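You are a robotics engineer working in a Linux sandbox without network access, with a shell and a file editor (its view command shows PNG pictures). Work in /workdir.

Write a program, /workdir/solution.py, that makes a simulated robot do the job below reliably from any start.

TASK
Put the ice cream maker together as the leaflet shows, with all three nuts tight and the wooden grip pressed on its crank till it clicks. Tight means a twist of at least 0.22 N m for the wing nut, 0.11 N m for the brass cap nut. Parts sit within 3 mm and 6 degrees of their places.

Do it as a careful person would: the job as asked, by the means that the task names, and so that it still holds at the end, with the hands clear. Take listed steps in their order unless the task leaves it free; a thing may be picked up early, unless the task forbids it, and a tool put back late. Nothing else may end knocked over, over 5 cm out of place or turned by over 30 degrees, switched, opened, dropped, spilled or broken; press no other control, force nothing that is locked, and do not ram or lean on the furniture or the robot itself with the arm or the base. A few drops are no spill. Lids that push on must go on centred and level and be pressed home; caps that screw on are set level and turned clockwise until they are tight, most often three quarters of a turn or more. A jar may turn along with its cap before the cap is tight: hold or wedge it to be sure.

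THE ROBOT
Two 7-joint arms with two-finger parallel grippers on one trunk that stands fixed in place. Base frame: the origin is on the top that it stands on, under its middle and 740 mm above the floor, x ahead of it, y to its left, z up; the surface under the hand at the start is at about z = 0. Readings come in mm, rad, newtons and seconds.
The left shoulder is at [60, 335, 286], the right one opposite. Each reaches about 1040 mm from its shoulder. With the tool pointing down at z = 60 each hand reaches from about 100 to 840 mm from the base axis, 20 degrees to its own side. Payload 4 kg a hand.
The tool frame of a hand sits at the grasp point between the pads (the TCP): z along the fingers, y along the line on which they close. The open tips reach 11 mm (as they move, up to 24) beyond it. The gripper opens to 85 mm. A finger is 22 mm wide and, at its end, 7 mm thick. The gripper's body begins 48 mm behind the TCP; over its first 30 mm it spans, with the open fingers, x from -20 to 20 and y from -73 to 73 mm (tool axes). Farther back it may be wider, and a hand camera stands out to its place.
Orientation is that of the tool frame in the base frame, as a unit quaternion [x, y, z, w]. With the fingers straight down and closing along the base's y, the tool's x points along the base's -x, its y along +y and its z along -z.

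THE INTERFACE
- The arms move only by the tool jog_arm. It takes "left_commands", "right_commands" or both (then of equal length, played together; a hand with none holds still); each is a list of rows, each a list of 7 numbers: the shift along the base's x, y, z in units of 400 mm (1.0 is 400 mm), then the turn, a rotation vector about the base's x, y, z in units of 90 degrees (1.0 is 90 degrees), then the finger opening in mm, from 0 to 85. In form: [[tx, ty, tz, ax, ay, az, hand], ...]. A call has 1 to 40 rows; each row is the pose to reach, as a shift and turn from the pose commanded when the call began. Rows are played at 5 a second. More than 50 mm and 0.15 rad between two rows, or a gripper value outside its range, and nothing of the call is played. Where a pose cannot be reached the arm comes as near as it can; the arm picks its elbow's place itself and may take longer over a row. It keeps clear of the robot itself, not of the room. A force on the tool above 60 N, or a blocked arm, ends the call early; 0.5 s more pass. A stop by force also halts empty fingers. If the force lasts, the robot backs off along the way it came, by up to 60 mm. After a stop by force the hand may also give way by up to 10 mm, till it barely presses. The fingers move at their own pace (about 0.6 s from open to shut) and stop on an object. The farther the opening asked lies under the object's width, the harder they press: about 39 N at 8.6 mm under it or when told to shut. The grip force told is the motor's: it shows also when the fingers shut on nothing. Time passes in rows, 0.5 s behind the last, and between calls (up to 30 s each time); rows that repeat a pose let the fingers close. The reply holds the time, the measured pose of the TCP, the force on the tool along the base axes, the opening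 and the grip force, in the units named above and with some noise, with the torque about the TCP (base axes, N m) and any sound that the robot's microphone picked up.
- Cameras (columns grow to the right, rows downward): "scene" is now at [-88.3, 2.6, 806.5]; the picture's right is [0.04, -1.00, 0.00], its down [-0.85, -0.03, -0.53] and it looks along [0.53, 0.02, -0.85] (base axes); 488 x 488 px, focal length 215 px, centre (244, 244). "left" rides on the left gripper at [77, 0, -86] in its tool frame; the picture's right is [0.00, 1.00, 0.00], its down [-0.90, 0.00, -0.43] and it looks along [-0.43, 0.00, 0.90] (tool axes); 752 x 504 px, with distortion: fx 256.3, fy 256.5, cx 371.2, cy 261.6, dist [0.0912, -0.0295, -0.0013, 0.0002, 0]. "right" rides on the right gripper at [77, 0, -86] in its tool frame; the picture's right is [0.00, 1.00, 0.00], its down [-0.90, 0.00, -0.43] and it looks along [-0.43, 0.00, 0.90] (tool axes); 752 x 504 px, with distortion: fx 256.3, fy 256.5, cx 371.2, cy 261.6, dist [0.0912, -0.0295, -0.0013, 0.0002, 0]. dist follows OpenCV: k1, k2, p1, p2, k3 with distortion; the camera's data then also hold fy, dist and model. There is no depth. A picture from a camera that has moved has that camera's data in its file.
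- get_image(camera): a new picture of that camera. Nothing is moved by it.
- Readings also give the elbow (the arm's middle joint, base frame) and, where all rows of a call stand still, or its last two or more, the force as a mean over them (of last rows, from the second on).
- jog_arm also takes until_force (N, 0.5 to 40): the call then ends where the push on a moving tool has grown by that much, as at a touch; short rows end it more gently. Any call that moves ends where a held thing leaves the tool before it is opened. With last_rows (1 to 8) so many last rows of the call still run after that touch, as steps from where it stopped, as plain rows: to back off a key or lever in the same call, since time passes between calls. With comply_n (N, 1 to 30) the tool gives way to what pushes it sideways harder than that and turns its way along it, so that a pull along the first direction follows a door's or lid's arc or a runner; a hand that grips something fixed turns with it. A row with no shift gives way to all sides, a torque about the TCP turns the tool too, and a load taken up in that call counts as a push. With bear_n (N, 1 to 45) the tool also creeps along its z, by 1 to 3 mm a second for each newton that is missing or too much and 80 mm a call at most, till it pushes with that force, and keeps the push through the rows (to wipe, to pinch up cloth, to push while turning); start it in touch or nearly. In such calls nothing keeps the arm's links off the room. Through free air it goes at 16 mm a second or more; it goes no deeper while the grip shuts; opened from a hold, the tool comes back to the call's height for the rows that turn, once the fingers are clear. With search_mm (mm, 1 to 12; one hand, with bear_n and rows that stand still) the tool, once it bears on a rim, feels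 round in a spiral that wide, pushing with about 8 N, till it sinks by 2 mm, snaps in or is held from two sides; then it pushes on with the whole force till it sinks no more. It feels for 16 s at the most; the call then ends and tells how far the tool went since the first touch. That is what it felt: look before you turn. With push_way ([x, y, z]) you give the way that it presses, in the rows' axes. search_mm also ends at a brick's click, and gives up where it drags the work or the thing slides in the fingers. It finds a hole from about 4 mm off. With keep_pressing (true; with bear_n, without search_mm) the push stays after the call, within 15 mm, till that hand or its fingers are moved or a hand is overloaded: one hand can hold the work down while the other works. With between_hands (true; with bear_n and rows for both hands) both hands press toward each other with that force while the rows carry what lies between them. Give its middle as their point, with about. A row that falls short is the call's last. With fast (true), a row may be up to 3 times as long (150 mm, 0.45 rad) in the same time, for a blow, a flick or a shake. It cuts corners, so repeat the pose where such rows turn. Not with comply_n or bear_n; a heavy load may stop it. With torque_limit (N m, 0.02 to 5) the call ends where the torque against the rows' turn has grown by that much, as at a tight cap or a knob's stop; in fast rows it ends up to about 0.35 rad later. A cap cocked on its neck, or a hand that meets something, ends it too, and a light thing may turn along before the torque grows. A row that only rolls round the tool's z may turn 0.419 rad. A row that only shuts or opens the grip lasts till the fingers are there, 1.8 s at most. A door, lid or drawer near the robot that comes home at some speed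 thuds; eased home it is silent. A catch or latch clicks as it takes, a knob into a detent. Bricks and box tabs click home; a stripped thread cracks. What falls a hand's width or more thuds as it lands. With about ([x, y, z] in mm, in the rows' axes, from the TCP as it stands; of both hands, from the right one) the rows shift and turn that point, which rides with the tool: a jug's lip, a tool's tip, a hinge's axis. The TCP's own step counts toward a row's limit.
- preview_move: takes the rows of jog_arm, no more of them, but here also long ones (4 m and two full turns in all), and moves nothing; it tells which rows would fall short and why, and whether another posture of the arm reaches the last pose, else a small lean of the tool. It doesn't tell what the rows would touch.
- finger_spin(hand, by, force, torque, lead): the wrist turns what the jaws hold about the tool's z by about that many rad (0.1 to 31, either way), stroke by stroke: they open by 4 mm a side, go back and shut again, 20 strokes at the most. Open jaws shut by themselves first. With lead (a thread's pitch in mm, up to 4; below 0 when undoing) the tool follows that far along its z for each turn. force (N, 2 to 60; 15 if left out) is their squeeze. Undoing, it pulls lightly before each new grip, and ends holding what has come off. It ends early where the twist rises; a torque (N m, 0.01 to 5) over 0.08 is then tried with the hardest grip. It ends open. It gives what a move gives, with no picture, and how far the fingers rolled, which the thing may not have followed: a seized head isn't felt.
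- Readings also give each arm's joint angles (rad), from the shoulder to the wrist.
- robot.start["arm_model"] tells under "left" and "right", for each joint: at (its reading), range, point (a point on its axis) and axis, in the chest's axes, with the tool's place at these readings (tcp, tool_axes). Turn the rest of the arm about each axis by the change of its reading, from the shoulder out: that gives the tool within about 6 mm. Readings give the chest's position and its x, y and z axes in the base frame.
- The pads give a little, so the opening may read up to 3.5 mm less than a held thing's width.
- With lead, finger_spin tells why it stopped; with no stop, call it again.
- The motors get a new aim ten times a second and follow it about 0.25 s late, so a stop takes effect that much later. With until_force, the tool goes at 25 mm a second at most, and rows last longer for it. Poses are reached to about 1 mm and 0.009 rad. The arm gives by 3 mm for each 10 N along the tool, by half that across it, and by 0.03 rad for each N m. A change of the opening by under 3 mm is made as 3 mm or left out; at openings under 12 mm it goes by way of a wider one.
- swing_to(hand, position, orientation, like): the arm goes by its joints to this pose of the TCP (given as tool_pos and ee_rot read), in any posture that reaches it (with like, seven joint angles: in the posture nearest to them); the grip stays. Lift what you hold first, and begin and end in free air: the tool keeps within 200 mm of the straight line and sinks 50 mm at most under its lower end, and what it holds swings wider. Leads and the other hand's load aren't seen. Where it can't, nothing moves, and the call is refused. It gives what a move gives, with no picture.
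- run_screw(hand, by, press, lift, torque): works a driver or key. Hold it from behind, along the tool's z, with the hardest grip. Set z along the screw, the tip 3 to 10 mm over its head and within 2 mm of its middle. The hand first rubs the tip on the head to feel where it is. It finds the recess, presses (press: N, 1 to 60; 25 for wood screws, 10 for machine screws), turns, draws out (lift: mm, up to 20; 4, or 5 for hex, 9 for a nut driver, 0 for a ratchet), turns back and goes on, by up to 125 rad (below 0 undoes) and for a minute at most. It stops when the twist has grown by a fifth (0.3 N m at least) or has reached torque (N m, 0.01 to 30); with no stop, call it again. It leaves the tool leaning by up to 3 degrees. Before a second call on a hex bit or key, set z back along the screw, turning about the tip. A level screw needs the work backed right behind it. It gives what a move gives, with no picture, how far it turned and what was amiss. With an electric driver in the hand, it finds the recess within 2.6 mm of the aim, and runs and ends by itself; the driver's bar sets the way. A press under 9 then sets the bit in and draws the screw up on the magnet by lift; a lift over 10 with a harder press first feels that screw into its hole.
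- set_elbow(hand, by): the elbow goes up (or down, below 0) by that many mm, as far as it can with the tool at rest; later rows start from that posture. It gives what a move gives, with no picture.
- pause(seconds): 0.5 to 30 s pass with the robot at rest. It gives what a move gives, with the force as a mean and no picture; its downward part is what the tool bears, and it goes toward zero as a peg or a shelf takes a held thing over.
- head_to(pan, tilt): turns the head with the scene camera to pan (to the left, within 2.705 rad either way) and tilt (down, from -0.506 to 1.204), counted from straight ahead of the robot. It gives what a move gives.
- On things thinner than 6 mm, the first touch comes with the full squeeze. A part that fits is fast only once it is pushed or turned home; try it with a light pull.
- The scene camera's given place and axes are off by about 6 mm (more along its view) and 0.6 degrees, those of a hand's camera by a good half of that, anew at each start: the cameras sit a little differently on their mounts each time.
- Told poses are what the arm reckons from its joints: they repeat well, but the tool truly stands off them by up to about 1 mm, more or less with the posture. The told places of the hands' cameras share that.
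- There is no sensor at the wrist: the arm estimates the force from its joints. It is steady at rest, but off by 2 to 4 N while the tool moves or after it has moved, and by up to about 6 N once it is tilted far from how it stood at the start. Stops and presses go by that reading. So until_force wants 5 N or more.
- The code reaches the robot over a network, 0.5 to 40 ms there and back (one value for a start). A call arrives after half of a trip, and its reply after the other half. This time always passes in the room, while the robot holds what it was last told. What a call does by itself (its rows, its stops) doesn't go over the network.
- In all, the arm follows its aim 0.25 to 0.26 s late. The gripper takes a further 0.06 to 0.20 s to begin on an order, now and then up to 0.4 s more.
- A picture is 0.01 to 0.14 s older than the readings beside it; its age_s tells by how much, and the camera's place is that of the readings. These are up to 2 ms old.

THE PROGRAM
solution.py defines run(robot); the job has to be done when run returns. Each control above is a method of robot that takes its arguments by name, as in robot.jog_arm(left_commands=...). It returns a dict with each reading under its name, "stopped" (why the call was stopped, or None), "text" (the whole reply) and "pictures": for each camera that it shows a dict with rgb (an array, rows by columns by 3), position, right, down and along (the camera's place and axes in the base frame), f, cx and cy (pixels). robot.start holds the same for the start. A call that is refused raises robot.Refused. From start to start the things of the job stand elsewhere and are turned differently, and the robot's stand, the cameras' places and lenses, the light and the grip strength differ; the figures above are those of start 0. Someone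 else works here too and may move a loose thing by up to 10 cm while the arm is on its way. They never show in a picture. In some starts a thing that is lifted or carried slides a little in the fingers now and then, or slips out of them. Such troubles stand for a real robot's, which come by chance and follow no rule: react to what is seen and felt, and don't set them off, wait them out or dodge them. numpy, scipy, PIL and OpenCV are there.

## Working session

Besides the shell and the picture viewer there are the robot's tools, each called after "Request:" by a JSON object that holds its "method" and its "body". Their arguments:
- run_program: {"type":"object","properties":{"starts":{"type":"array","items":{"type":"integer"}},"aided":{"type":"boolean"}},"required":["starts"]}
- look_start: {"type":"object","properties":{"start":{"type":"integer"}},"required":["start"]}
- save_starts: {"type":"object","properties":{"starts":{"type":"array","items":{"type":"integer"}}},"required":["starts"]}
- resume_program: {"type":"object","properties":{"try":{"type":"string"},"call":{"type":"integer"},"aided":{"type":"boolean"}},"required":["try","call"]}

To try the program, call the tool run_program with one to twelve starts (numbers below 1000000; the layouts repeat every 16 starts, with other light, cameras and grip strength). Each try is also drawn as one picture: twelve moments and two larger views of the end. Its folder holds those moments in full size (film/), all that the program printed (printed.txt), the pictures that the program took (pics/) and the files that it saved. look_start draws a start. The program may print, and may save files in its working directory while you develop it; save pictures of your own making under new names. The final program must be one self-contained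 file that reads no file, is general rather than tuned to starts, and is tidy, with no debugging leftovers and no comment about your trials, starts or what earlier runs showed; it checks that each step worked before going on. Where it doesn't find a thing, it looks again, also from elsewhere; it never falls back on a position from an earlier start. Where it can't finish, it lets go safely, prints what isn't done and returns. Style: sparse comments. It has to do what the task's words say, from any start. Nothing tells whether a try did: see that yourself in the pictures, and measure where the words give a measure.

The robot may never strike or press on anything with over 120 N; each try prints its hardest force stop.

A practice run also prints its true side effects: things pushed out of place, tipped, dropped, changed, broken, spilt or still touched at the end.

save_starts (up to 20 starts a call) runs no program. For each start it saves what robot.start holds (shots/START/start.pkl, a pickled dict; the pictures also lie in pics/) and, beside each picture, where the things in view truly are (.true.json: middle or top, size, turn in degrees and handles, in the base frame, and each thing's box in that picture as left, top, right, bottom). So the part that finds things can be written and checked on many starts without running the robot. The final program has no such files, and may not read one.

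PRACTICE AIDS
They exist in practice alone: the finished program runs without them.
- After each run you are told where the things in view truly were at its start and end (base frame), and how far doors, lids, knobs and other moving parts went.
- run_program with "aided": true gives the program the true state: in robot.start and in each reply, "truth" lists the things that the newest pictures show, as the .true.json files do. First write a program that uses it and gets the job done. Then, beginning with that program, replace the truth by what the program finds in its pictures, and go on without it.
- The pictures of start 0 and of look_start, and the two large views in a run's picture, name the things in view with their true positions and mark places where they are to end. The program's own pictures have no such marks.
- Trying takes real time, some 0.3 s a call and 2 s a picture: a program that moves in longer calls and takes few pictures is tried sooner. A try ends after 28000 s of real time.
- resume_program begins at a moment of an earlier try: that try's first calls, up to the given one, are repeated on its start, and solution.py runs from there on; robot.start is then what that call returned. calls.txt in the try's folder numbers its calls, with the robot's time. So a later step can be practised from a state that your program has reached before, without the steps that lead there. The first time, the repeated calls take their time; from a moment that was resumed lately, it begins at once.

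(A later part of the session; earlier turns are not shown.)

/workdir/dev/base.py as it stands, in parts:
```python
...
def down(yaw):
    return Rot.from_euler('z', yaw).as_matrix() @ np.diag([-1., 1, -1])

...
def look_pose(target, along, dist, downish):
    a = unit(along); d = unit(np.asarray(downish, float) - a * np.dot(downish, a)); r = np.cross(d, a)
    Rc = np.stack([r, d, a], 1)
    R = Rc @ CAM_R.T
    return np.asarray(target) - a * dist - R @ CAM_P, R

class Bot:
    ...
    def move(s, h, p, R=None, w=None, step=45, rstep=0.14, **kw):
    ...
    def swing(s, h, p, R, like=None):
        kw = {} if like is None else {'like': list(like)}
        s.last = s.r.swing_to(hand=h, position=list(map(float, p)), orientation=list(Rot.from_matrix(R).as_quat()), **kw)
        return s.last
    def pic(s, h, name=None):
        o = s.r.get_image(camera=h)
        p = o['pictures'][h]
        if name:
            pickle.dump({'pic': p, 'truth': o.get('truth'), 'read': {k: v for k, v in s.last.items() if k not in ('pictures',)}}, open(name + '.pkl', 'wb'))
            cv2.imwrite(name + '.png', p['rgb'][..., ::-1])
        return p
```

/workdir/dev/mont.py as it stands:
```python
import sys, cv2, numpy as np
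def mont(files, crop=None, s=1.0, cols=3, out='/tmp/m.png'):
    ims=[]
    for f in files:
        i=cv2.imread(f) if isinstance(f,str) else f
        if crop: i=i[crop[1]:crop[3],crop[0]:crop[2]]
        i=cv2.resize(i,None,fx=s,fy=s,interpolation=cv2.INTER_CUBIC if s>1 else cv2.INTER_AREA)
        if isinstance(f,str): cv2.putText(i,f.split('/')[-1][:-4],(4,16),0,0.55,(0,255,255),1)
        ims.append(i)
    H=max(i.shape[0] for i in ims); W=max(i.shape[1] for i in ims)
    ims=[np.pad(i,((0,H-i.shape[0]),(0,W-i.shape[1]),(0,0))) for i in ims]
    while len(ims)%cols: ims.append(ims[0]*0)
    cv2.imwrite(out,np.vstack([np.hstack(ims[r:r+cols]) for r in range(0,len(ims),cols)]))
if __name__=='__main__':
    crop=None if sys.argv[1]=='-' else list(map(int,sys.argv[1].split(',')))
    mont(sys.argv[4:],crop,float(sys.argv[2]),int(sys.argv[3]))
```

View /tmp/m.png

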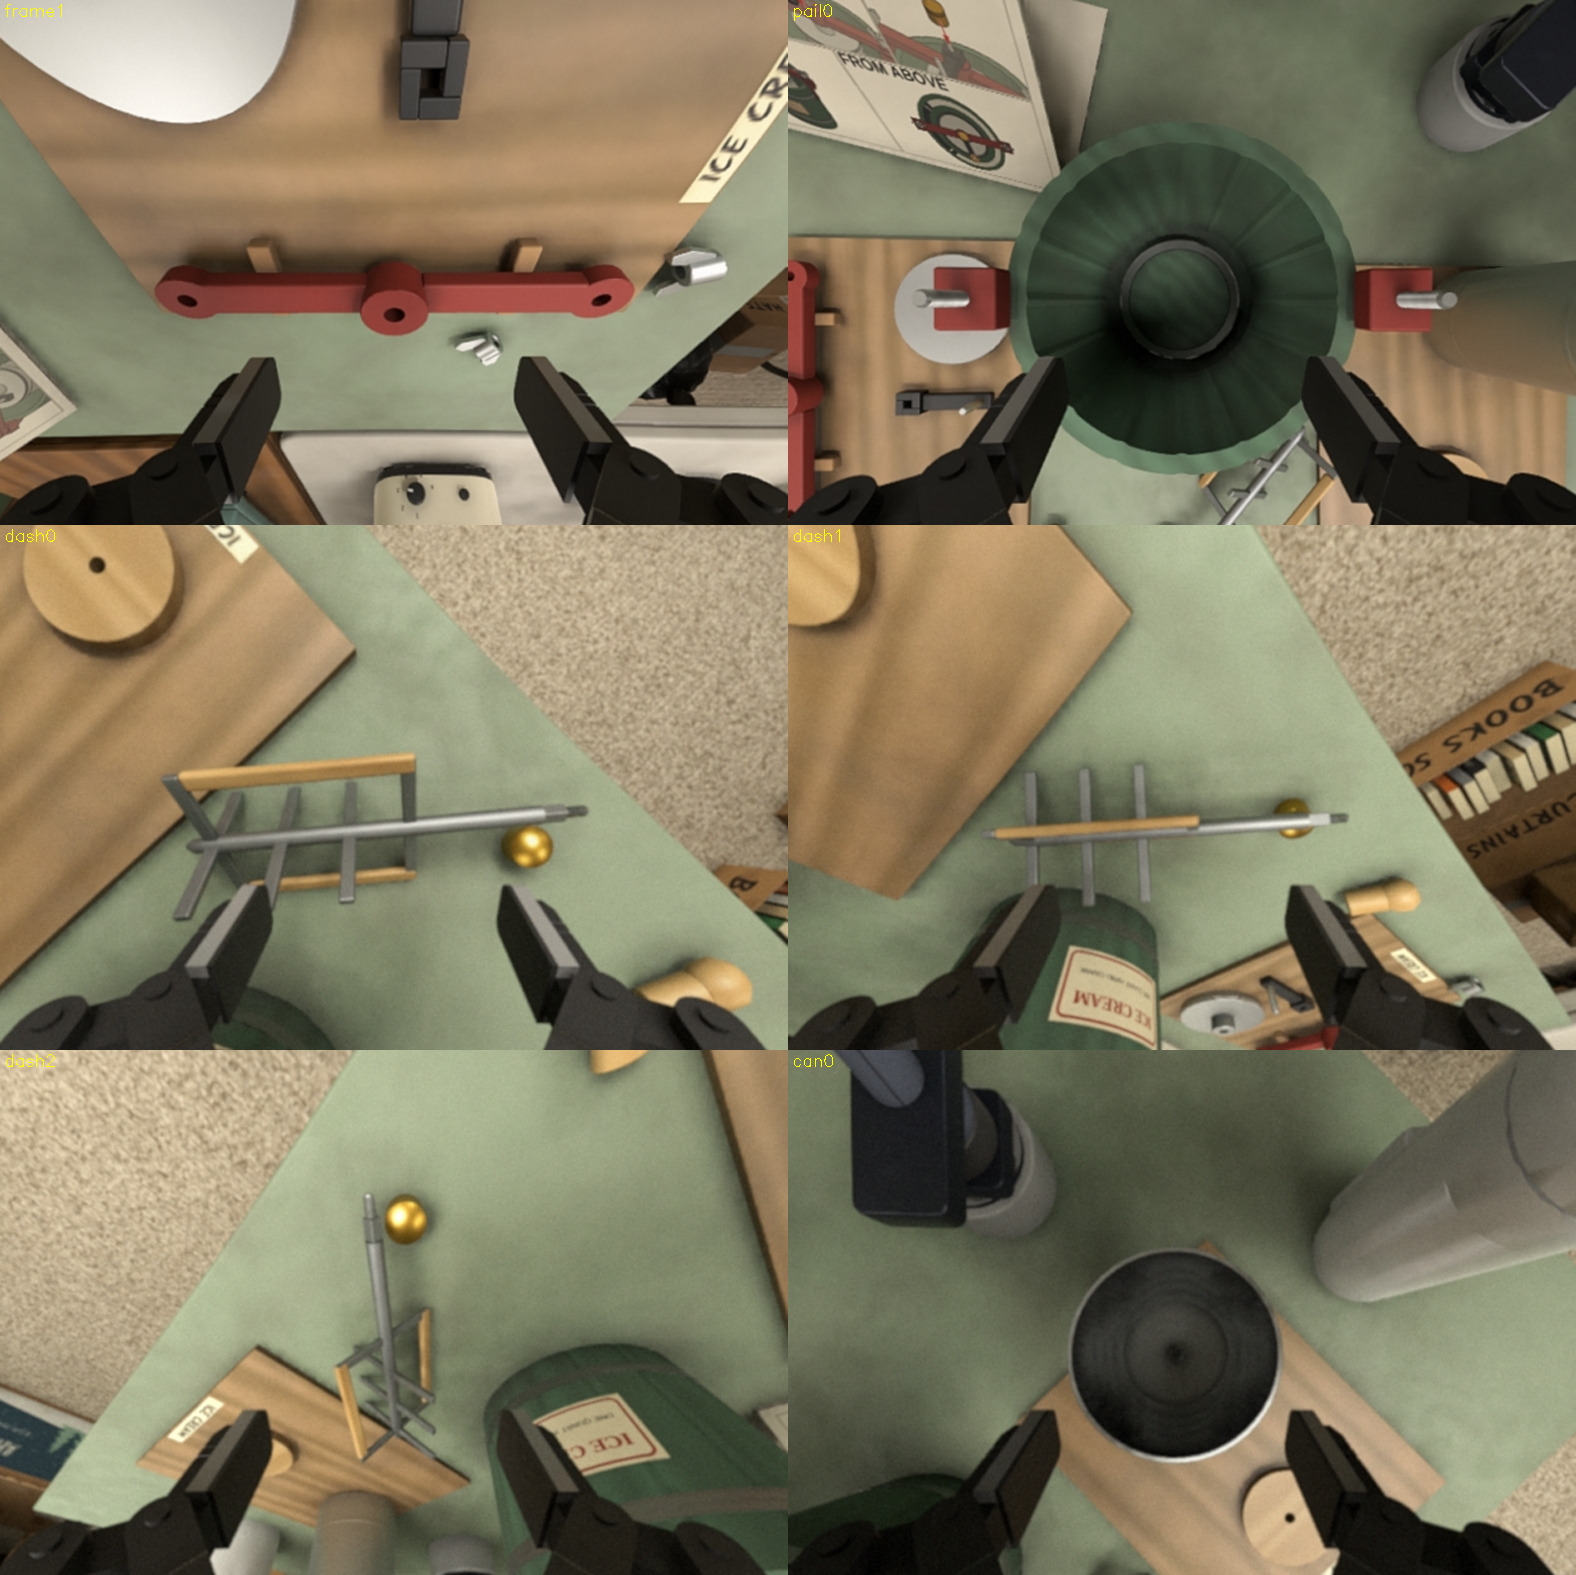

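Request:
{"method": "save_starts", "body": {"starts": [16,17,18,19,20,21,22,23,24,25,26,27,28,29,30,31,32,34,39,48]}}

```text
shots/16: start.pkl, pics/000_scene.true.json, pics/000_right.true.json, pics/000_left.true.json
shots/17: start.pkl, pics/000_scene.true.json, pics/000_right.true.json, pics/000_left.true.json
shots/18: start.pkl, pics/000_scene.true.json, pics/000_right.true.json, pics/000_left.true.json
shots/19: start.pkl, pics/000_scene.true.json, pics/000_right.true.json, pics/000_left.true.json
shots/20: start.pkl, pics/000_scene.true.json, pics/000_right.true.json, pics/000_left.true.json
shots/21: start.pkl, pics/000_scene.true.json, pics/000_right.true.json, pics/000_left.true.json
shots/22: start.pkl, pics/000_scene.true.json, pics/000_right.true.json, pics/000_left.true.json
shots/23: start.pkl, pics/000_scene.true.json, pics/000_right.true.json, pics/000_left.true.json
shots/24: start.pkl, pics/000_scene.true.json, pics/000_right.true.json, pics/000_left.true.json
shots/25: start.pkl, pics/000_scene.true.json, pics/000_right.true.json, pics/000_left.true.json
shots/26: start.pkl, pics/000_scene.true.json, pics/000_right.true.json, pics/000_left.true.json
shots/27: start.pkl, pics/000_scene.true.json, pics/000_right.true.json, pics/000_left.true.json
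shots/28: start.pkl, pics/000_scene.true.json, pics/000_right.true.json, pics/000_left.true.json
shots/29: start.pkl, pics/000_scene.true.json, pics/000_right.true.json, pics/000_left.true.json
shots/30: start.pkl, pics/000_scene.true.json, pics/000_right.true.json, pics/000_left.true.json
shots/31: start.pkl, pics/000_scene.true.json, pics/000_right.true.json, pics/000_left.true.json
shots/32: start.pkl, pics/000_scene.true.json, pics/000_right.true.json, pics/000_left.true.json
shots/34: start.pkl, pics/000_scene.true.json, pics/000_right.true.json, pics/000_left.true.json
shots/39: start.pkl, pics/000_scene.true.json, pics/000_right.true.json, pics/000_left.true.json
shots/48: start.pkl, pics/000_scene.true.json, pics/000_right.true.json, pics/000_left.true.json
```

```bash
cd /workdir; python3 -c "
import json,pickle,numpy as np
for s in [0,16,32,48,2,18,34,7,23,39]:
    st=pickle.load(open(f'shots/{s}/start.pkl','rb'))
    T=json.load(open(f'shots/{s}/pics/000_scene.true.json'))['things']
    print(s,[(t['name'][:6],t['centre'],t['yaw']) for t in T[:4]],st['left_tool_pos'],st['right_tool_pos'],st['head pan, tilt'])
for s in range(0,32,3):
    st=pickle.load(open(f'shots/{s}/start.pkl','rb'))
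    print(s,[(c,p['f'],p['cx'],p['cy'],p.get('dist'),p['rgb'].shape[:2]) for c,p in st['pictures'].items() if c!='left'], st['chest position'], st['left_ee_rot'], st['arm_model']['left']['point'][0])
"; python3 dev/mont.py - 0.62 4 shots/{2,4,5,7,9,11,13,23}/pics/000_left.png shots/{3,11,13,10}/pics/000_right.png; pip list 2>/dev/null; which gcc g++ cc
```

```text
0 [('ice cr', [346.0, -64.0, 104.0], 135.0), ('cream ', [153.0, 159.0, 81.0], 58.0), ('dasher', [450.0, 117.0, 32.0], 95.0), ('can li', [511.0, -214.0, 21.0], 135.0)] [432.7, 155.5, 363.4] [481.5, -252.8, 306.1] [0.037, 1.018]
16 [('ice cr', [346.0, -64.0, 104.0], 135.0), ('cream ', [153.0, 159.0, 81.0], 58.0), ('dasher', [450.0, 117.0, 32.0], 95.0), ('can li', [511.0, -214.0, 21.0], 135.0)] [363.0, 99.1, 343.4] [325.3, -189.4, 403.8] [-0.054, 1.045]
32 [('ice cr', [346.0, -64.0, 104.0], 135.0), ('cream ', [153.0, 159.0, 81.0], 58.0), ('dasher', [450.0, 117.0, 32.0], 95.0), ('can li', [511.0, -214.0, 21.0], 135.0)] [438.7, 137.6, 352.6] [409.4, -209.3, 399.4] [0.098, 0.974]
48 [('ice cr', [346.0, -64.0, 104.0], 135.0), ('cream ', [153.0, 159.0, 81.0], 58.0), ('dasher', [450.0, 117.0, 32.0], 95.0), ('can li', [511.0, -214.0, 21.0], 135.0)] [417.0, 193.6, 348.5] [474.3, -265.2, 343.1] [0.009, 0.92]
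2 [('ice cr', [382.0, -28.0, 104.0], 135.0), ('cream ', [200.0, 101.0, 78.0], 19.0), ('dasher', [128.0, 388.0, 32.0], 62.0), ('can li', [564.0, -183.0, 21.0], 11.0)] [390.0, 243.2, 313.4] [446.7, -108.3, 297.2] [0.405, 0.97]
18 [('ice cr', [382.0, -28.0, 104.0], 135.0), ('cream ', [200.0, 101.0, 78.0], 19.0), ('dasher', [128.0, 388.0, 32.0], 62.0), ('can li', [564.0, -183.0, 21.0], 11.0)] [387.2, 248.4, 379.0] [440.1, -135.0, 325.7] [0.316, 1.1]
34 [('ice cr', [382.0, -28.0, 104.0], 135.0), ('cream ', [200.0, 101.0, 78.0], 19.0), ('dasher', [128.0, 388.0, 32.0], 62.0), ('can li', [564.0, -183.0, 21.0], 11.0)] [377.8, 262.5, 346.2] [372.7, -57.3, 305.6] [0.325, 1.007]
7 [('ice cr', [346.0, -64.0, 104.0], 135.0), ('cream ', [206.0, 90.0, 81.0], -174.0), ('dasher', [398.0, 63.0, 97.0], -52.0), ('can li', [548.0, -219.0, 21.0], 148.0)] [348.8, 139.1, 396.7] [323.2, -191.9, 388.0] [-0.003, 1.007]
23 [('ice cr', [346.0, -64.0, 104.0], 135.0), ('cream ', [206.0, 90.0, 81.0], -174.0), ('dasher', [398.0, 64.0, 97.0], -52.0), ('can li', [548.0, -218.0, 21.0], 148.0)] [361.2, 104.1, 365.6] [393.0, -239.2, 342.9] [-0.051, 0.901]
39 [('ice cr', [346.0, -64.0, 104.0], 135.0), ('cream ', [206.0, 90.0, 81.0], -174.0), ('dasher', [398.0, 63.0, 97.0], -52.0), ('can li', [548.0, -219.0, 21.0], 148.0)] [448.5, 99.4, 309.7] [383.5, -253.7, 371.4] [0.096, 1.107]
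0 [('scene', 214.8, 244.0, 244.0, None, (488, 488)), ('right', 256.3, 371.2, 261.6, array([ 0.0912, -0.0295, -0.0013,  0.0002,  0.    ]), (504, 752))] [-0.0, 0.1, 285.8] [0.0, 1.0, 0.0, 0.0] [60.0, 330.0, -128.3]
3 [('scene', 243.1, 244.0, 244.0, None, (488, 488)), ('right', 256.3, 371.2, 261.6, array([ 0.0912, -0.0295, -0.0013,  0.0002,  0.    ]), (504, 752))] [0.1, 0.0, 285.9] [-0.001, 1.0, -0.001, 0.0] [60.0, 330.0, -128.3]
6 [('scene', 195.1, 244.0, 244.0, None, (488, 488)), ('right', 256.3, 371.2, 261.6, array([ 0.0912, -0.0295, -0.0013,  0.0002,  0.    ]), (504, 752))] [-0.0, -0.1, 286.0] [0.0, 1.0, 0.0, 0.0] [60.0, 330.0, -128.3]
9 [('scene', 252.3, 244.0, 244.0, None, (488, 488)), ('right', 256.3, 371.2, 261.6, array([ 0.0912, -0.0295, -0.0013,  0.0002,  0.    ]), (504, 752))] [-0.0, -0.1, 285.9] [0.001, 1.0, -0.001, 0.001] [60.0, 330.0, -128.3]
12 [('scene', 215.6, 244.0, 244.0, None, (488, 488)), ('right', 256.3, 371.2, 261.6, array([ 0.0912, -0.0295, -0.0013,  0.0002,  0.    ]), (504, 752))] [0.1, 0.0, 285.8] [0.0, 1.0, 0.0, 0.0] [60.0, 330.0, -128.3]
15 [('scene', 228.7, 244.0, 244.0, None, (488, 488)), ('right', 256.3, 371.2, 261.6, array([ 0.0912, -0.0295, -0.0013,  0.0002,  0.    ]), (504, 752))] [0.0, -0.2, 285.7] [0.0, 1.0, 0.0, 0.0] [60.0, 330.0, -128.3]
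18 [('scene', 208.4, 244.0, 244.0, None, (488, 488)), ('right', 256.3, 371.2, 261.6, array([ 0.0912, -0.0295, -0.0013,  0.0002,  0.    ]), (504, 752))] [-0.1, 0.1, 285.8] [0.0, 1.0, 0.0, 0.0] [60.0, 330.0, -128.3]
21 [('scene', 230.1, 244.0, 244.0, None, (488, 488)), ('right', 256.3, 371.2, 261.6, array([ 0.0912, -0.0295, -0.0013,  0.0002,  0.    ]), (504, 752))] [0.1, -0.1, 286.0] [0.0, 1.0, 0.0, 0.0] [60.0, 330.0, -128.3]
24 [('scene', 192.2, 244.0, 244.0, None, (488, 488)), ('right', 256.3, 371.2, 261.6, array([ 0.0912, -0.0295, -0.0013,  0.0002,  0.    ]), (504, 752))] [-0.1, -0.0, 285.8] [0.0, 1.0, 0.0, 0.001] [60.0, 330.0, -128.3]
27 [('scene', 242.7, 244.0, 244.0, None, (488, 488)), ('right', 256.3, 371.2, 261.6, array([ 0.0912, -0.0295, -0.0013,  0.0002,  0.    ]), (504, 752))] [0.1, 0.1, 285.7] [0.001, 1.0, -0.001, 0.001] [60.0, 330.0, -128.3]
30 [('scene', 237.8, 244.0, 244.0, None, (488, 488)), ('right', 256.3, 371.2, 261.6, array([ 0.0912, -0.0295, -0.0013,  0.0002,  0.    ]), (504, 752))] [-0.0, -0.1, 285.8] [0.0, 1.0, 0.0, 0.0] [60.0, 330.0, -128.3]which: no gcc in (/usr/local/sbin:/usr/local/bin:/usr/sbin:/usr/bin:/sbin:/bin)
which: no g++ in (/usr/local/sbin:/usr/local/bin:/usr/sbin:/usr/bin:/sbin:/bin)
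which: no cc in (/usr/local/sbin:/usr/local/bin:/usr/sbin:/usr/bin:/sbin:/bin)
```

View /tmp/m.png

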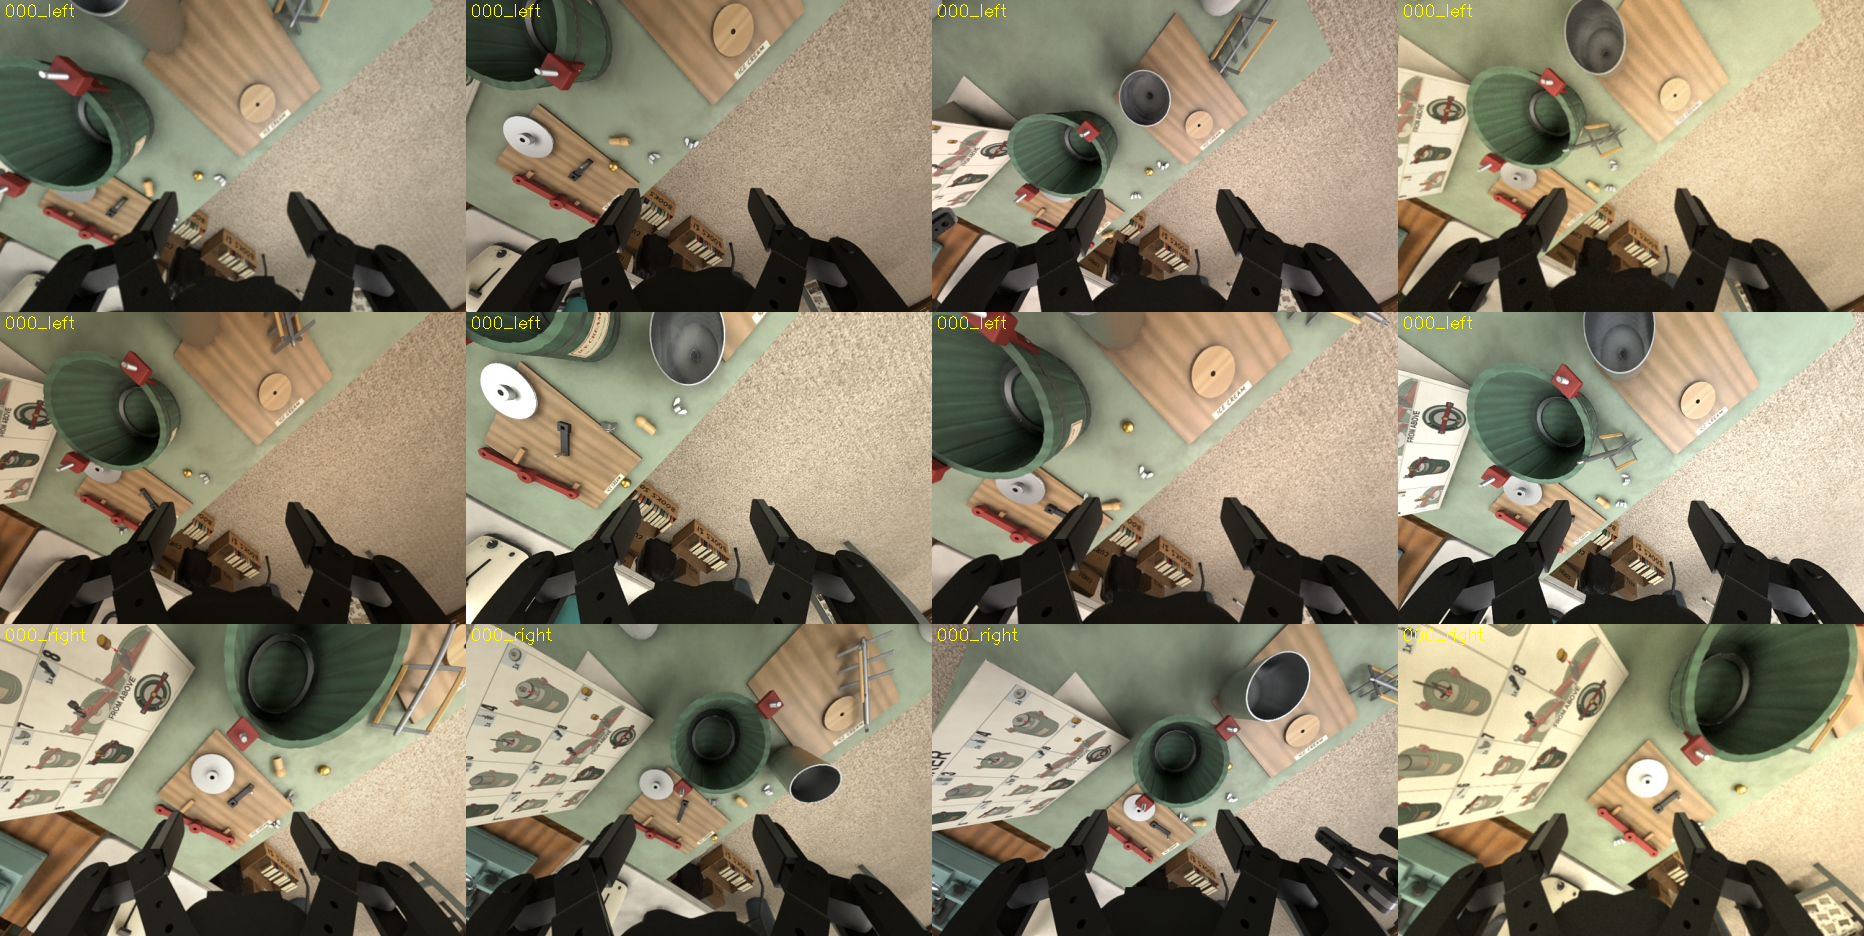

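```bash
cd /workdir
python3 -c "
import json,pickle,numpy as np
from scipy.spatial.transform import Rotation as Rot
np.set_printoptions(precision=4,suppress=True,linewidth=200)
for s in range(0,6):
    st=pickle.load(open(f'shots/{s}/start.pkl','rb'))
    for h in ['left','right']:
        p=st['pictures'][h]; R=Rot.from_quat(st[h+'_ee_rot']).as_matrix(); t=np.array(st[h+'_tool_pos'])
        print(s,h,R.T@(p['position']-t),R.T@p['right'],R.T@p['along'])
def fk(m,q):
    R=np.eye(3);t=np.zeros(3)
    for i in range(7):
        a=np.array(m['axis'][i]);p=np.array(m['point'][i]);r=Rot.from_rotvec(a/np.linalg.norm(a)*(q[i]-m['at'][i])).as_matrix()
        t=t+R@(p-r@p);R=R@r
    return R@m['tcp']+t,R@np.array(m['tool_axes']).T,R,t
st=pickle.load(open('shots/0/start.pkl','rb'))
import glob
for f in sorted(glob.glob('runs/003_start0/*.pkl'))[:8]:
    r=pickle.load(open(f,'rb'))['read']
    for h in ['left','right']:
        p,R,_,_=fk(st['arm_model'][h],r[h+'_joint angles'])
        print(f[-10:],h,p+r['chest position']-r[h+'_tool_pos'],Rot.from_matrix(R@Rot.from_quat(r[h+'_ee_rot']).as_matrix().T).as_rotvec(),r[h+'_joint angles'])
for h in ['left','right']:
    m=st['arm_model'][h]; R=np.eye(3);t=np.zeros(3)
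    for i in range(7):
        a=np.array(m['axis'][i]);p=np.array(m['point'][i]);print(h,i,R@p+t,R@a)
        r=Rot.from_rotvec(a/np.linalg.norm(a)*(0-m['at'][i])).as_matrix()
        t=t+R@(p-r@p);R=R@r
    print(R@m['tcp']+t,R@np.array(m['tool_axes']).T)
"
```

```text
0 left [ 76.7  -0.1 -86.5] [-0.0004  1.     -0.0017] [-0.4295  0.0013  0.9031]
0 right [ 77.0759   0.746  -87.046 ] [ 0.0005  1.     -0.0006] [-0.43    0.0007  0.9028]
1 left [ 77.    0.1 -86.5] [-0.0007  1.      0.0006] [-0.4304 -0.0009  0.9026]
1 right [ 77.1266  -0.3    -86.7544] [-0.0002  1.      0.0008] [-0.4302 -0.0008  0.9028]
2 left [ 76.9     -0.0538 -86.6   ] [ 0.0005  1.     -0.0017] [-0.4291  0.0018  0.9032]
2 right [ 77.5  -0.4 -87. ] [ 0.0001  1.     -0.0016] [-0.4298  0.0014  0.9029]
3 left [ 76.6998   0.0806 -86.4002] [-0.0011  1.      0.0008] [-0.4296 -0.0012  0.903 ]
3 right [ 76.4002   0.1056 -87.3   ] [-0.0004  1.      0.0003] [-0.4284 -0.0004  0.9036]
4 left [ 76.7   0.  -86.2] [-0.0001  1.      0.0005] [-0.4304 -0.0005  0.9026]
4 right [ 77.4997  -0.3286 -86.7997] [ 0.0013  1.     -0.0014] [-0.431   0.0017  0.9023]
5 left [ 76.4998  -0.2788 -86.3999] [ 0.0006  1.     -0.    ] [-0.4288  0.0003  0.9034]
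5 right [ 77.    0.5 -87.1] [0.0003 1.     0.0004] [-0.429  -0.0003  0.9033]
0/can0.pkl left [-0.472   0.5452 -0.0719] [0.0024 0.001  0.0007] [2.709, -0.941, 1.414, 2.185, 0.506, 1.288, 1.532]
0/can0.pkl right [-0.0524  0.0224  0.3612] [ 0.0011 -0.0004 -0.0006] [-2.555, -0.548, -2.566, 0.948, 0.01, 2.053, -2.386]
0/can1.pkl left [-0.4346  0.5573 -0.0001] [ 0.0008  0.003  -0.0031] [0.14, -0.178, -0.236, 2.264, -0.298, 1.175, -1.021]
0/can1.pkl right [-0.0525 -0.0775  0.3612] [0.0017 0.0002 0.0012] [-2.555, -0.548, -2.566, 0.948, 0.01, 2.053, -2.384]
0/cap1.pkl left [ 0.1078 -0.1358 -0.5517] [0.0002 0.0006 0.001 ] [0.51, 0.737, 0.38, 1.679, -0.702, 0.84, -1.3]
0/cap1.pkl right [-0.0956  0.1501  0.0211] [ 0.0007  0.0002 -0.0004] [-2.557, -0.548, -2.571, 0.948, 0.012, 2.053, -2.388]
crank1.pkl left [0.2114 0.1565 0.3761] [ 0.0004 -0.0017 -0.0015] [0.562, -0.222, 0.483, 1.73, 0.103, 1.607, 3.058]
crank1.pkl right [0.2924 0.9229 0.4354] [ 0.0004 -0.0026  0.0026] [0.297, 0.627, 0.143, 1.843, -0.637, 0.468, -2.005]
crank2.pkl left [0.2114 0.1565 0.3761] [ 0.0004 -0.0017  0.0005] [0.562, -0.222, 0.483, 1.73, 0.103, 1.607, 3.056]
crank2.pkl right [-0.2319 -0.8473 -0.0384] [-0.0016  0.0008 -0.0009] [0.099, 0.86, -0.431, 1.445, 0.508, 0.918, 1.649]
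/dash0.pkl left [ 0.066  -0.186   0.2142] [-0.001   0.0007  0.0013] [1.079, 0.86, 0.553, 1.484, -0.063, 1.159, -2.175]
/dash0.pkl right [-0.0956  0.1501  0.1211] [ 0.0007  0.0002 -0.0004] [-2.557, -0.548, -2.571, 0.948, 0.012, 2.053, -2.388]
/dash1.pkl left [0.2851 0.9033 0.262 ] [-0.0008 -0.0011  0.0009] [0.494, 0.497, 0.332, 1.948, -0.606, 0.761, -1.323]
/dash1.pkl right [-0.0309 -0.4222  0.2809] [ 0.0005  0.0002 -0.0003] [-2.557, -0.548, -2.569, 0.948, 0.012, 2.053, -2.386]
/dash2.pkl left [ 0.3088  0.0485 -0.2123] [ 0.0004 -0.0005  0.0023] [0.241, 0.768, -0.271, 1.318, 0.077, 1.307, -0.489]
/dash2.pkl right [-0.0309 -0.4222  0.2809] [ 0.0005  0.0002 -0.0003] [-2.557, -0.548, -2.569, 0.948, 0.012, 2.053, -2.386]
left 0 [  60.   330.  -128.3] [ 0.  0. -1.]
left 1 [ 59.9972 335.4231  -0.    ] [-0.  1.  0.]
left 2 [ 60.0153 341.7373 210.3779] [ 0.0001 -0.      1.    ]
left 3 [ 59.9948 335.342  420.7827] [-0.0001  1.      0.    ]
left 4 [ 60.0116 329.0476 629.2443] [-0.  0.  1.]
left 5 [ 59.9877 328.8067 735.128 ] [-0.  1. -0.]
left 6 [ 59.9564 328.6919 902.528 ] [0. 0. 1.]
[  59.9294  328.6935 1044.628 ] [[-1.  0.  0.]
 [-0. -1.  0.]
 [ 0.  0.  1.]]
right 0 [  60.  -330.  -128.3] [0. 0. 1.]
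right 1 [  60.0243 -335.331     0.    ] [0. 1. 0.]
right 2 [  59.9527 -341.7365  210.402 ] [-0. -0. -1.]
right 3 [  59.9386 -335.3992  420.8082] [0.     1.     0.0001]
right 4 [  59.9875 -329.0706  629.2993] [-0.0001  0.0001 -1.    ]
right 5 [  59.9384 -328.9116  735.2318] [0.     1.     0.0001]
right 6 [  59.9977 -328.7487  902.732 ] [-0.      0.0001 -1.    ]
[  60.0444 -328.792  1044.7321] [[-1.     -0.0001  0.    ]
 [ 0.0001 -1.     -0.0001]
 [ 0.     -0.0001  1.    ]]
```

```bash
cd /workdir; cat dev/base.py > solution.py; cat >> solution.py <<'EOF'

def run(robot):
    b = Bot(robot)
    P = np.array([t for t in robot.start['truth'] if t['name'] == 'ice cream pail'][0]['centre'])
    for h, o in (('right', 'left'), ('left', 'right')):
        s = 1 if h == 'left' else -1
        b.move(o, [300, -s * 450, 420])
        c = np.array([P[0] + 90, P[1] - 70 + 40 * s, 330.])
        b.swing(h, c, down(np.radians(-180 + 30 * s)) , like=[0.3*s, 0.4, 0.3*s, 1.5, 0, 1.3, 0])
        print(b.last[h + '_joint angles'])
        y0 = -180 + 30 * s
        k = 0
        for dy, tx, ty, dz in [(0, 0, 0, 0), (60, 0, 0, 0), (120, 0, 0, 0), (60, 20, 0, 0), (0, 0, 25, 0), (0, 0, -20, 0), (-60, -20, 0, 0), (-120, 0, 0, 0), (-60, 0, 0, 0), (-60, 0, -20, 0), (0, 0, 0, 60), (0, 20, 0, 0), (0, -20, 0, 0)]:
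            R = down(np.radians(y0 + dy)) @ Rot.from_rotvec(np.radians([tx, ty, 0])).as_matrix()
            b.move(h, c + [0, 0, dz], R)
            b.last = robot.pause(seconds=0.5)
            b.pic(h, 'cal_%s_%02d' % (h, k)); k += 1
        b.move(h, c + [0, 0, 60], down(np.radians(y0)))
    b.swing('left', [450, 200, 380], down(0), like=[0.093, 0.269, -0.468, 1.393, 0.12, 1.508, 2.588])
    p, R = look_pose([450, 200, 460], [0, 1, 0], 300, [0, 0, -1])
    b.swing('right', p, R)
    k = 0
    for yaw, w in [(0, 85), (-90, 85), (-90, 40), (-90, 12), (-135, 12), (-270, 24)]:
        if yaw == -270: b.move('left', [450, 200, 380], down(np.radians(-200)), w)
        b.move('left', [450, 200, 380], down(np.radians(yaw)), w)
        b.last = robot.pause(seconds=0.5)
        b.pic('right', 'hand%d' % k); k += 1
EOF
```

```text
(no output)
```

Request:
{"method": "run_program", "body": {"starts": [0,3,22], "aided": true}}

```text
start 0: the program crashed; ended at 123 s after 86 calls; force stops 0; side effects: none; picture: runs/005_start0/film.png
truly, at the start (base frame, mm): ice cream pail middle [346.0, -64.0, 104.0], turned 135.0 degrees; cream can middle [153.0, 159.0, 81.0], turned 58.0 degrees; dasher middle [450.0, 117.0, 32.0], turned 95.0 degrees; can lid middle [511.0, -214.0, 21.0], turned 135.0 degrees; cross frame middle [664.0, -254.0, 29.0], turned -135.0 degrees; crank arm middle [582.0, -155.0, 26.0], turned 135.0 degrees; wing nut middle [779.0, -137.0, 9.0], turned -24.0 degrees; wing nut middle [764.0, -258.0, 8.0], turned 5.0 degrees; brass cap nut middle [533.0, 106.0, 10.0], turned -73.0 degrees; crank grip middle [621.0, 25.0, 12.0], turned 113.0 degrees; ice cream maker leaflet middle [384.0, -449.0, 133.0], turned 122.0 degrees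; ice cream parts board middle [603.0, -193.0, 9.0], turned 135.0 degrees; ice cream parts board middle [241.0, 205.0, 9.0], turned 134.0 degrees
truly, at the end (base frame, mm): ice cream pail middle [346.0, -64.0, 104.0], turned 135.0 degrees; cream can middle [153.0, 159.0, 81.0], turned 58.0 degrees; dasher middle [450.0, 117.0, 32.0], turned 95.0 degrees; can lid middle [511.0, -214.0, 21.0], turned 135.0 degrees; cross frame middle [664.0, -254.0, 29.0], turned -135.0 degrees; crank arm middle [582.0, -155.0, 26.0], turned 135.0 degrees; wing nut middle [779.0, -137.0, 9.0], turned -24.0 degrees; wing nut middle [764.0, -258.0, 8.0], turned 5.0 degrees; brass cap nut middle [533.0, 106.0, 10.0], turned -73.0 degrees; crank grip middle [621.0, 25.0, 12.0], turned 113.0 degrees; ice cream maker leaflet middle [384.0, -449.0, 133.0], turned 122.0 degrees; ice cream parts board middle [241.0, 205.0, 9.0], turned 134.0 degrees
[0.527, 0.232, 0.176, 1.518, -0.042, 1.395, -0.871]
[1.166, 0.707, 0.806, 0.892, -0.496, 1.698, -1.084]
Traceback (most recent call last):
  File "solution.py", line 66, in run
    b.swing('right', p, R)
    ~~~~~~~^^^^^^^^^^^^^^^
  File "solution.py", line 37, in swing
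    s.last = s.r.swing_to(hand=h, position=list(map(float, p)), orientation=list(Rot.from_matrix(R).as_quat()), **kw)
             ~~~~~~~~~~~~^^^^^^^^^^^^^^^^^^^^^^^^^^^^^^^^^^^^^^^^^^^^^^^^^^^^^^^^^^^^^^^^^^^^^^^^^^^^^^^^^^^^^^^^^^^^
Refused: it found no way there; nothing moved

start 3: the program crashed; ended at 125 s after 86 calls; force stops 0; side effects: none; picture: runs/005_start3/film.png
truly, at the start (base frame, mm): ice cream pail middle [276.0, -134.0, 104.0], turned 135.0 degrees; cream can middle [142.0, 73.0, 81.0], turned -91.0 degrees; dasher middle [280.0, 122.0, 40.0], turned -99.0 degrees; can lid middle [472.0, -272.0, 21.0], turned 162.0 degrees; cross frame middle [630.0, -328.0, 23.0], turned 63.0 degrees; crank arm middle [534.0, -199.0, 26.0], turned 135.0 degrees; wing nut middle [635.0, -95.0, 9.0], turned -50.0 degrees; wing nut middle [542.0, -58.0, 9.0], turned -152.0 degrees; brass cap nut middle [466.0, 6.0, 10.0], turned 160.0 degrees; crank grip middle [456.0, -106.0, 12.0], turned -162.0 degrees; ice cream parts board middle [555.0, -237.0, 9.0], turned 135.0 degrees; ice cream maker leaflet middle [345.0, -507.0, 133.0], turned 137.0 degrees
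truly, at the end (base frame, mm): ice cream pail middle [276.0, -134.0, 104.0], turned 135.0 degrees; cream can middle [142.0, 73.0, 81.0], turned -91.0 degrees; dasher middle [280.0, 122.0, 40.0], turned -99.0 degrees; can lid middle [472.0, -272.0, 21.0], turned 162.0 degrees; cross frame middle [630.0, -328.0, 23.0], turned 63.0 degrees; crank arm middle [534.0, -199.0, 26.0], turned 135.0 degrees; wing nut middle [635.0, -95.0, 9.0], turned -50.0 degrees; wing nut middle [542.0, -58.0, 9.0], turned -152.0 degrees; brass cap nut middle [466.0, 6.0, 10.0], turned 160.0 degrees; crank grip middle [456.0, -106.0, 12.0], turned -162.0 degrees; ice cream maker leaflet middle [345.0, -507.0, 133.0], turned 137.0 degrees
[0.115, 0.028, -0.155, 1.758, 0.002, 1.354, -0.792]
[1.321, 0.759, 0.86, 0.812, -0.562, 1.747, -1.257]
Traceback (most recent call last):
  File "solution.py", line 66, in run
    b.swing('right', p, R)
    ~~~~~~~^^^^^^^^^^^^^^^
  File "solution.py", line 37, in swing
    s.last = s.r.swing_to(hand=h, position=list(map(float, p)), orientation=list(Rot.from_matrix(R).as_quat()), **kw)
             ~~~~~~~~~~~~^^^^^^^^^^^^^^^^^^^^^^^^^^^^^^^^^^^^^^^^^^^^^^^^^^^^^^^^^^^^^^^^^^^^^^^^^^^^^^^^^^^^^^^^^^^^
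Refused: it found no way there; nothing moved

start 22: the program crashed; ended at 125 s after 86 calls; force stops 0; side effects: none; picture: runs/005_start22/film.png
truly, at the start (base frame, mm): ice cream pail middle [382.0, -28.0, 104.0], turned 135.0 degrees; cream can middle [233.0, 154.0, 81.0], turned -92.0 degrees; dasher middle [424.0, 121.0, 32.0], turned 120.0 degrees; can lid middle [569.0, -152.0, 21.0], turned 135.0 degrees; cross frame middle [722.0, -192.0, 29.0], turned -135.0 degrees; crank arm middle [640.0, -93.0, 26.0], turned 135.0 degrees; wing nut middle [814.0, -173.0, 8.0], turned 46.0 degrees; wing nut middle [679.0, 74.0, 8.0], turned -155.0 degrees; brass cap nut middle [748.0, -317.0, 10.0], turned 19.0 degrees; crank grip middle [616.0, 95.0, 12.0], turned 26.0 degrees; ice cream maker leaflet middle [453.0, -393.0, 133.0], turned 134.0 degrees; ice cream parts board middle [661.0, -131.0, 9.0], turned 135.0 degrees; ice cream parts board middle [292.0, 257.0, 9.0], turned 133.0 degrees
truly, at the end (base frame, mm): ice cream pail middle [382.0, -28.0, 104.0], turned 135.0 degrees; cream can middle [233.0, 154.0, 81.0], turned -92.0 degrees; dasher middle [424.0, 121.0, 32.0], turned 120.0 degrees; can lid middle [569.0, -152.0, 21.0], turned 135.0 degrees; cross frame middle [722.0, -192.0, 29.0], turned -135.0 degrees; crank arm middle [640.0, -93.0, 26.0], turned 135.0 degrees; wing nut middle [814.0, -173.0, 8.0], turned 46.0 degrees; wing nut middle [679.0, 74.0, 8.0], turned -155.0 degrees; brass cap nut middle [748.0, -317.0, 10.0], turned 19.0 degrees; crank grip middle [616.0, 95.0, 12.0], turned 26.0 degrees; ice cream maker leaflet middle [453.0, -393.0, 133.0], turned 134.0 degrees; ice cream parts board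 middle [292.0, 257.0, 9.0], turned 133.0 degrees
[0.531, 0.347, 0.141, 1.356, -0.045, 1.445, -0.911]
[1.018, 0.679, 0.637, 0.89, -0.384, 1.67, -1.054]
Traceback (most recent call last):
  File "solution.py", line 66, in run
    b.swing('right', p, R)
    ~~~~~~~^^^^^^^^^^^^^^^
  File "solution.py", line 37, in swing
    s.last = s.r.swing_to(hand=h, position=list(map(float, p)), orientation=list(Rot.from_matrix(R).as_quat()), **kw)
             ~~~~~~~~~~~~^^^^^^^^^^^^^^^^^^^^^^^^^^^^^^^^^^^^^^^^^^^^^^^^^^^^^^^^^^^^^^^^^^^^^^^^^^^^^^^^^^^^^^^^^^^^
Refused: it found no way there; nothing moved
```

```bash
ls /workdir/runs
```

```text
002_start0
003_start0
005_start0
005_start22
005_start3
```

```bash
cd /workdir; cat > dev/ba.py <<'EOF'
import numpy as np, cv2, pickle, glob, sys
from scipy.spatial.transform import Rotation as Rot
from scipy.optimize import least_squares
np.set_printoptions(precision=3, suppress=True, linewidth=200)
def K(p): return np.array([[p['f'],0,p['cx']],[0,p['fy'],p['cy']],[0,0,1.]])
def undist(p, uv, dc=(0,0)):
    return cv2.undistortPointsIter((uv+np.array(dc)).reshape(-1,1,2).astype(float), K(p), p['dist'], None, None, (3,30,1e-9)).reshape(-1,2)
def campose(p):
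    R=np.stack([p['right'],p['down'],p['along']],1); u,_,v=np.linalg.svd(R); return np.array(p['position'],float),u@v
def ba(files, verbose=True, free_c=False):
    pics=[pickle.load(open(f,'rb'))['pic'] for f in files]
    sift=cv2.SIFT_create(2500, contrastThreshold=0.02)
    med=np.median([p['rgb'].max(2) for p in pics],0) if len(pics)>5 else None
    mask=np.full((504,752),255,np.uint8); mask[290:]=0
    mask[290:440,300:450]=255
    F=[]
    for p in pics:
        g=cv2.cvtColor(p['rgb'],cv2.COLOR_RGB2GRAY); k,d=sift.detectAndCompute(g,mask)
        uv=np.array([x.pt for x in k])-0.25; F.append((uv,d,undist(p,uv)))
    P=[campose(p) for p in pics]
    I=[];J=[];A=[];B=[]
    bf=cv2.BFMatcher()
    for i in range(len(pics)):
        for j in range(i):
            if np.linalg.norm(P[i][0]-P[j][0])<25: continue
            m=bf.knnMatch(F[i][1],F[j][1],k=2); m=[a for a,b in m if a.distance<0.7*b.distance]
            for a in m: I.append(i);J.append(j);A.append(F[i][2][a.queryIdx]);B.append(F[j][2][a.trainIdx])
    I=np.array(I);J=np.array(J);A=np.c_[A,np.ones(len(A))];B=np.c_[B,np.ones(len(B))]
    T=np.array([x[0] for x in P]);R=np.array([x[1] for x in P]);n=len(pics)
    def res(x,sel):
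        dR=Rot.from_rotvec(x[3:6]/200).as_matrix(); e=x[9:].reshape(n,6)
        t=T+R@x[:3]+e[:,:3]; r=Rot.from_rotvec(e[:,3:]/500).as_matrix()@R@dR
        A2=A[sel].copy();B2=B[sel].copy()
        for Z in (A2,B2): Z[:,:2]=Z[:,:2]*(1+x[8]/256)+x[6:8]/256
        a=np.einsum('nij,nj->ni',r[I[sel]],A2);b=np.einsum('nij,nj->ni',r[J[sel]],B2);d=t[I[sel]]-t[J[sel]]
        na=np.cross(d,b);nb=np.cross(d,a)
        ga=np.einsum('nij,ni->nj',r[I[sel]],na)[:,:2];gb=np.einsum('nij,ni->nj',r[J[sel]],nb)[:,:2]
        return 256*np.sum(a*na,1)/np.sqrt((ga**2).sum(1)+(gb**2).sum(1))
    x=np.zeros(9+6*n); sel=np.ones(len(I),bool)
    for th,w in ((12,5),(3,2),(1,1),(0.8,1)):
        sel=np.abs(res(x,np.ones(len(I),bool)))<th
        x=least_squares(lambda x:np.r_[res(x,sel)*0.5,x[6:9]*(0.01 if free_c else 100),x[9:]*w],x,loss='soft_l1',f_scale=0.5,max_nfev=12).x
    r=res(x,sel)
    if verbose: print(files[0],sel.sum(),len(sel),'rms %.2f'%r.std(),'t',x[:3],'rot deg',np.degrees(x[3:6]/200),'c,f',x[6:9],'pose err',x[9:].reshape(n,6).std(0))
    return x[:3],x[3:6]/200
if __name__=='__main__':
    for d in sys.argv[1:]:
        for h in ('left','right'):
            fs=sorted(glob.glob(f'{d}/cal_{h}_*.pkl'))
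            pickle.dump(ba(fs),open(f'{d}/mount_{h}.pk','wb')); ba(fs,free_c=True)
EOF
time python3 dev/ba.py runs/005_start0 runs/005_start3 runs/005_start22
```

```text
runs/005_start0/cal_left_00.pkl 4549 6405 rms 0.31 t [ 1.907 -1.088 -0.75 ] rot deg [-0.189  0.032 -0.076] c,f [ 0.  0. -0.] pose err [0.132 0.129 0.148 0.128 0.09  0.14 ]
runs/005_start0/cal_left_00.pkl 4560 6405 rms 0.31 t [ 1.577 -1.598 -1.135] rot deg [-0.168 -0.033 -0.053] c,f [ 0.551  0.442 -0.413] pose err [0.139 0.135 0.149 0.107 0.081 0.12 ]
runs/005_start0/cal_right_00.pkl 7413 9665 rms 0.27 t [-2.734  0.858  4.548] rot deg [-0.163  0.068  0.168] c,f [ 0.  0. -0.] pose err [0.158 0.125 0.179 0.127 0.156 0.149]
runs/005_start0/cal_right_00.pkl 7425 9665 rms 0.27 t [-2.992  0.6    4.438] rot deg [-0.118  0.025  0.183] c,f [ 0.393  0.429 -0.192] pose err [0.15  0.093 0.09  0.13  0.114 0.136]
runs/005_start3/cal_left_00.pkl 5468 7486 rms 0.28 t [ 0.133  3.025 -1.689] rot deg [-0.25   0.185 -0.371] c,f [ 0.  0. -0.] pose err [0.216 0.185 0.164 0.192 0.266 0.164]
runs/005_start3/cal_left_00.pkl 5478 7486 rms 0.28 t [ 0.024  2.636 -2.042] rot deg [-0.185  0.098 -0.364] c,f [ 0.523  0.578 -0.272] pose err [0.198 0.134 0.156 0.177 0.268 0.171]
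runs/005_start3/cal_right_00.pkl 8153 10574 rms 0.26 t [-5.198 -0.299 -5.84 ] rot deg [-0.403  0.056  0.158] c,f [ 0.  0. -0.] pose err [0.162 0.116 0.173 0.272 0.148 0.102]
runs/005_start3/cal_right_00.pkl 8154 10574 rms 0.26 t [-5.493 -0.476 -6.391] rot deg [-0.393  0.039  0.163] c,f [ 0.284  0.244 -0.485] pose err [0.127 0.117 0.145 0.26  0.192 0.123]
runs/005_start22/cal_left_00.pkl 4103 6426 rms 0.30 t [ 2.808  1.819 -1.29 ] rot deg [ 0.083  0.228 -0.042] c,f [ 0.  0. -0.] pose err [0.091 0.09  0.163 0.084 0.102 0.123]
runs/005_start22/cal_left_00.pkl 4110 6426 rms 0.30 t [ 2.465  1.781 -1.976] rot deg [ 0.074  0.176 -0.036] c,f [ 0.495  0.096 -0.865] pose err [0.112 0.092 0.12  0.094 0.079 0.124]
runs/005_start22/cal_right_00.pkl 7932 10206 rms 0.26 t [-2.823  0.222  4.067] rot deg [-0.141 -0.159 -0.285] c,f [ 0.  0. -0.] pose err [0.177 0.144 0.2   0.105 0.19  0.253]
runs/005_start22/cal_right_00.pkl 7942 10206 rms 0.26 t [-3.098 -0.151  3.664] rot deg [-0.128 -0.175 -0.322] c,f [ 0.328  0.38  -0.449] pose err [0.202 0.111 0.142 0.113 0.123 0.28 ]
real	1m22.124s
user	2m18.957s
sys	0m1.410s
```

```bash
cd /workdir; python3 -c "
import cv2,numpy as np,glob
ims=np.array([cv2.imread(f) for f in sorted(glob.glob('runs/005_start0/cal_left_*.png'))])
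m=ims.mean(0)/255
m=(m**0.6*255).astype(np.uint8)[280:]
m=cv2.resize(m,None,fx=2.5,fy=2.5,interpolation=cv2.INTER_CUBIC)
for x in range(0,752,50): cv2.putText(m,str(x),(int(x*2.5),12),0,0.45,(0,0,255),1); cv2.line(m,(int(x*2.5),0),(int(x*2.5),20),(0,0,255))
for y in range(300,504,50): cv2.putText(m,str(y),(0,int((y-280)*2.5)),0,0.45,(0,0,255),1); cv2.line(m,(0,int((y-280)*2.5)),(20,int((y-280)*2.5)),(0,0,255))
cv2.imwrite('/tmp/m.png',m)
"
```

```text
(no output)
```

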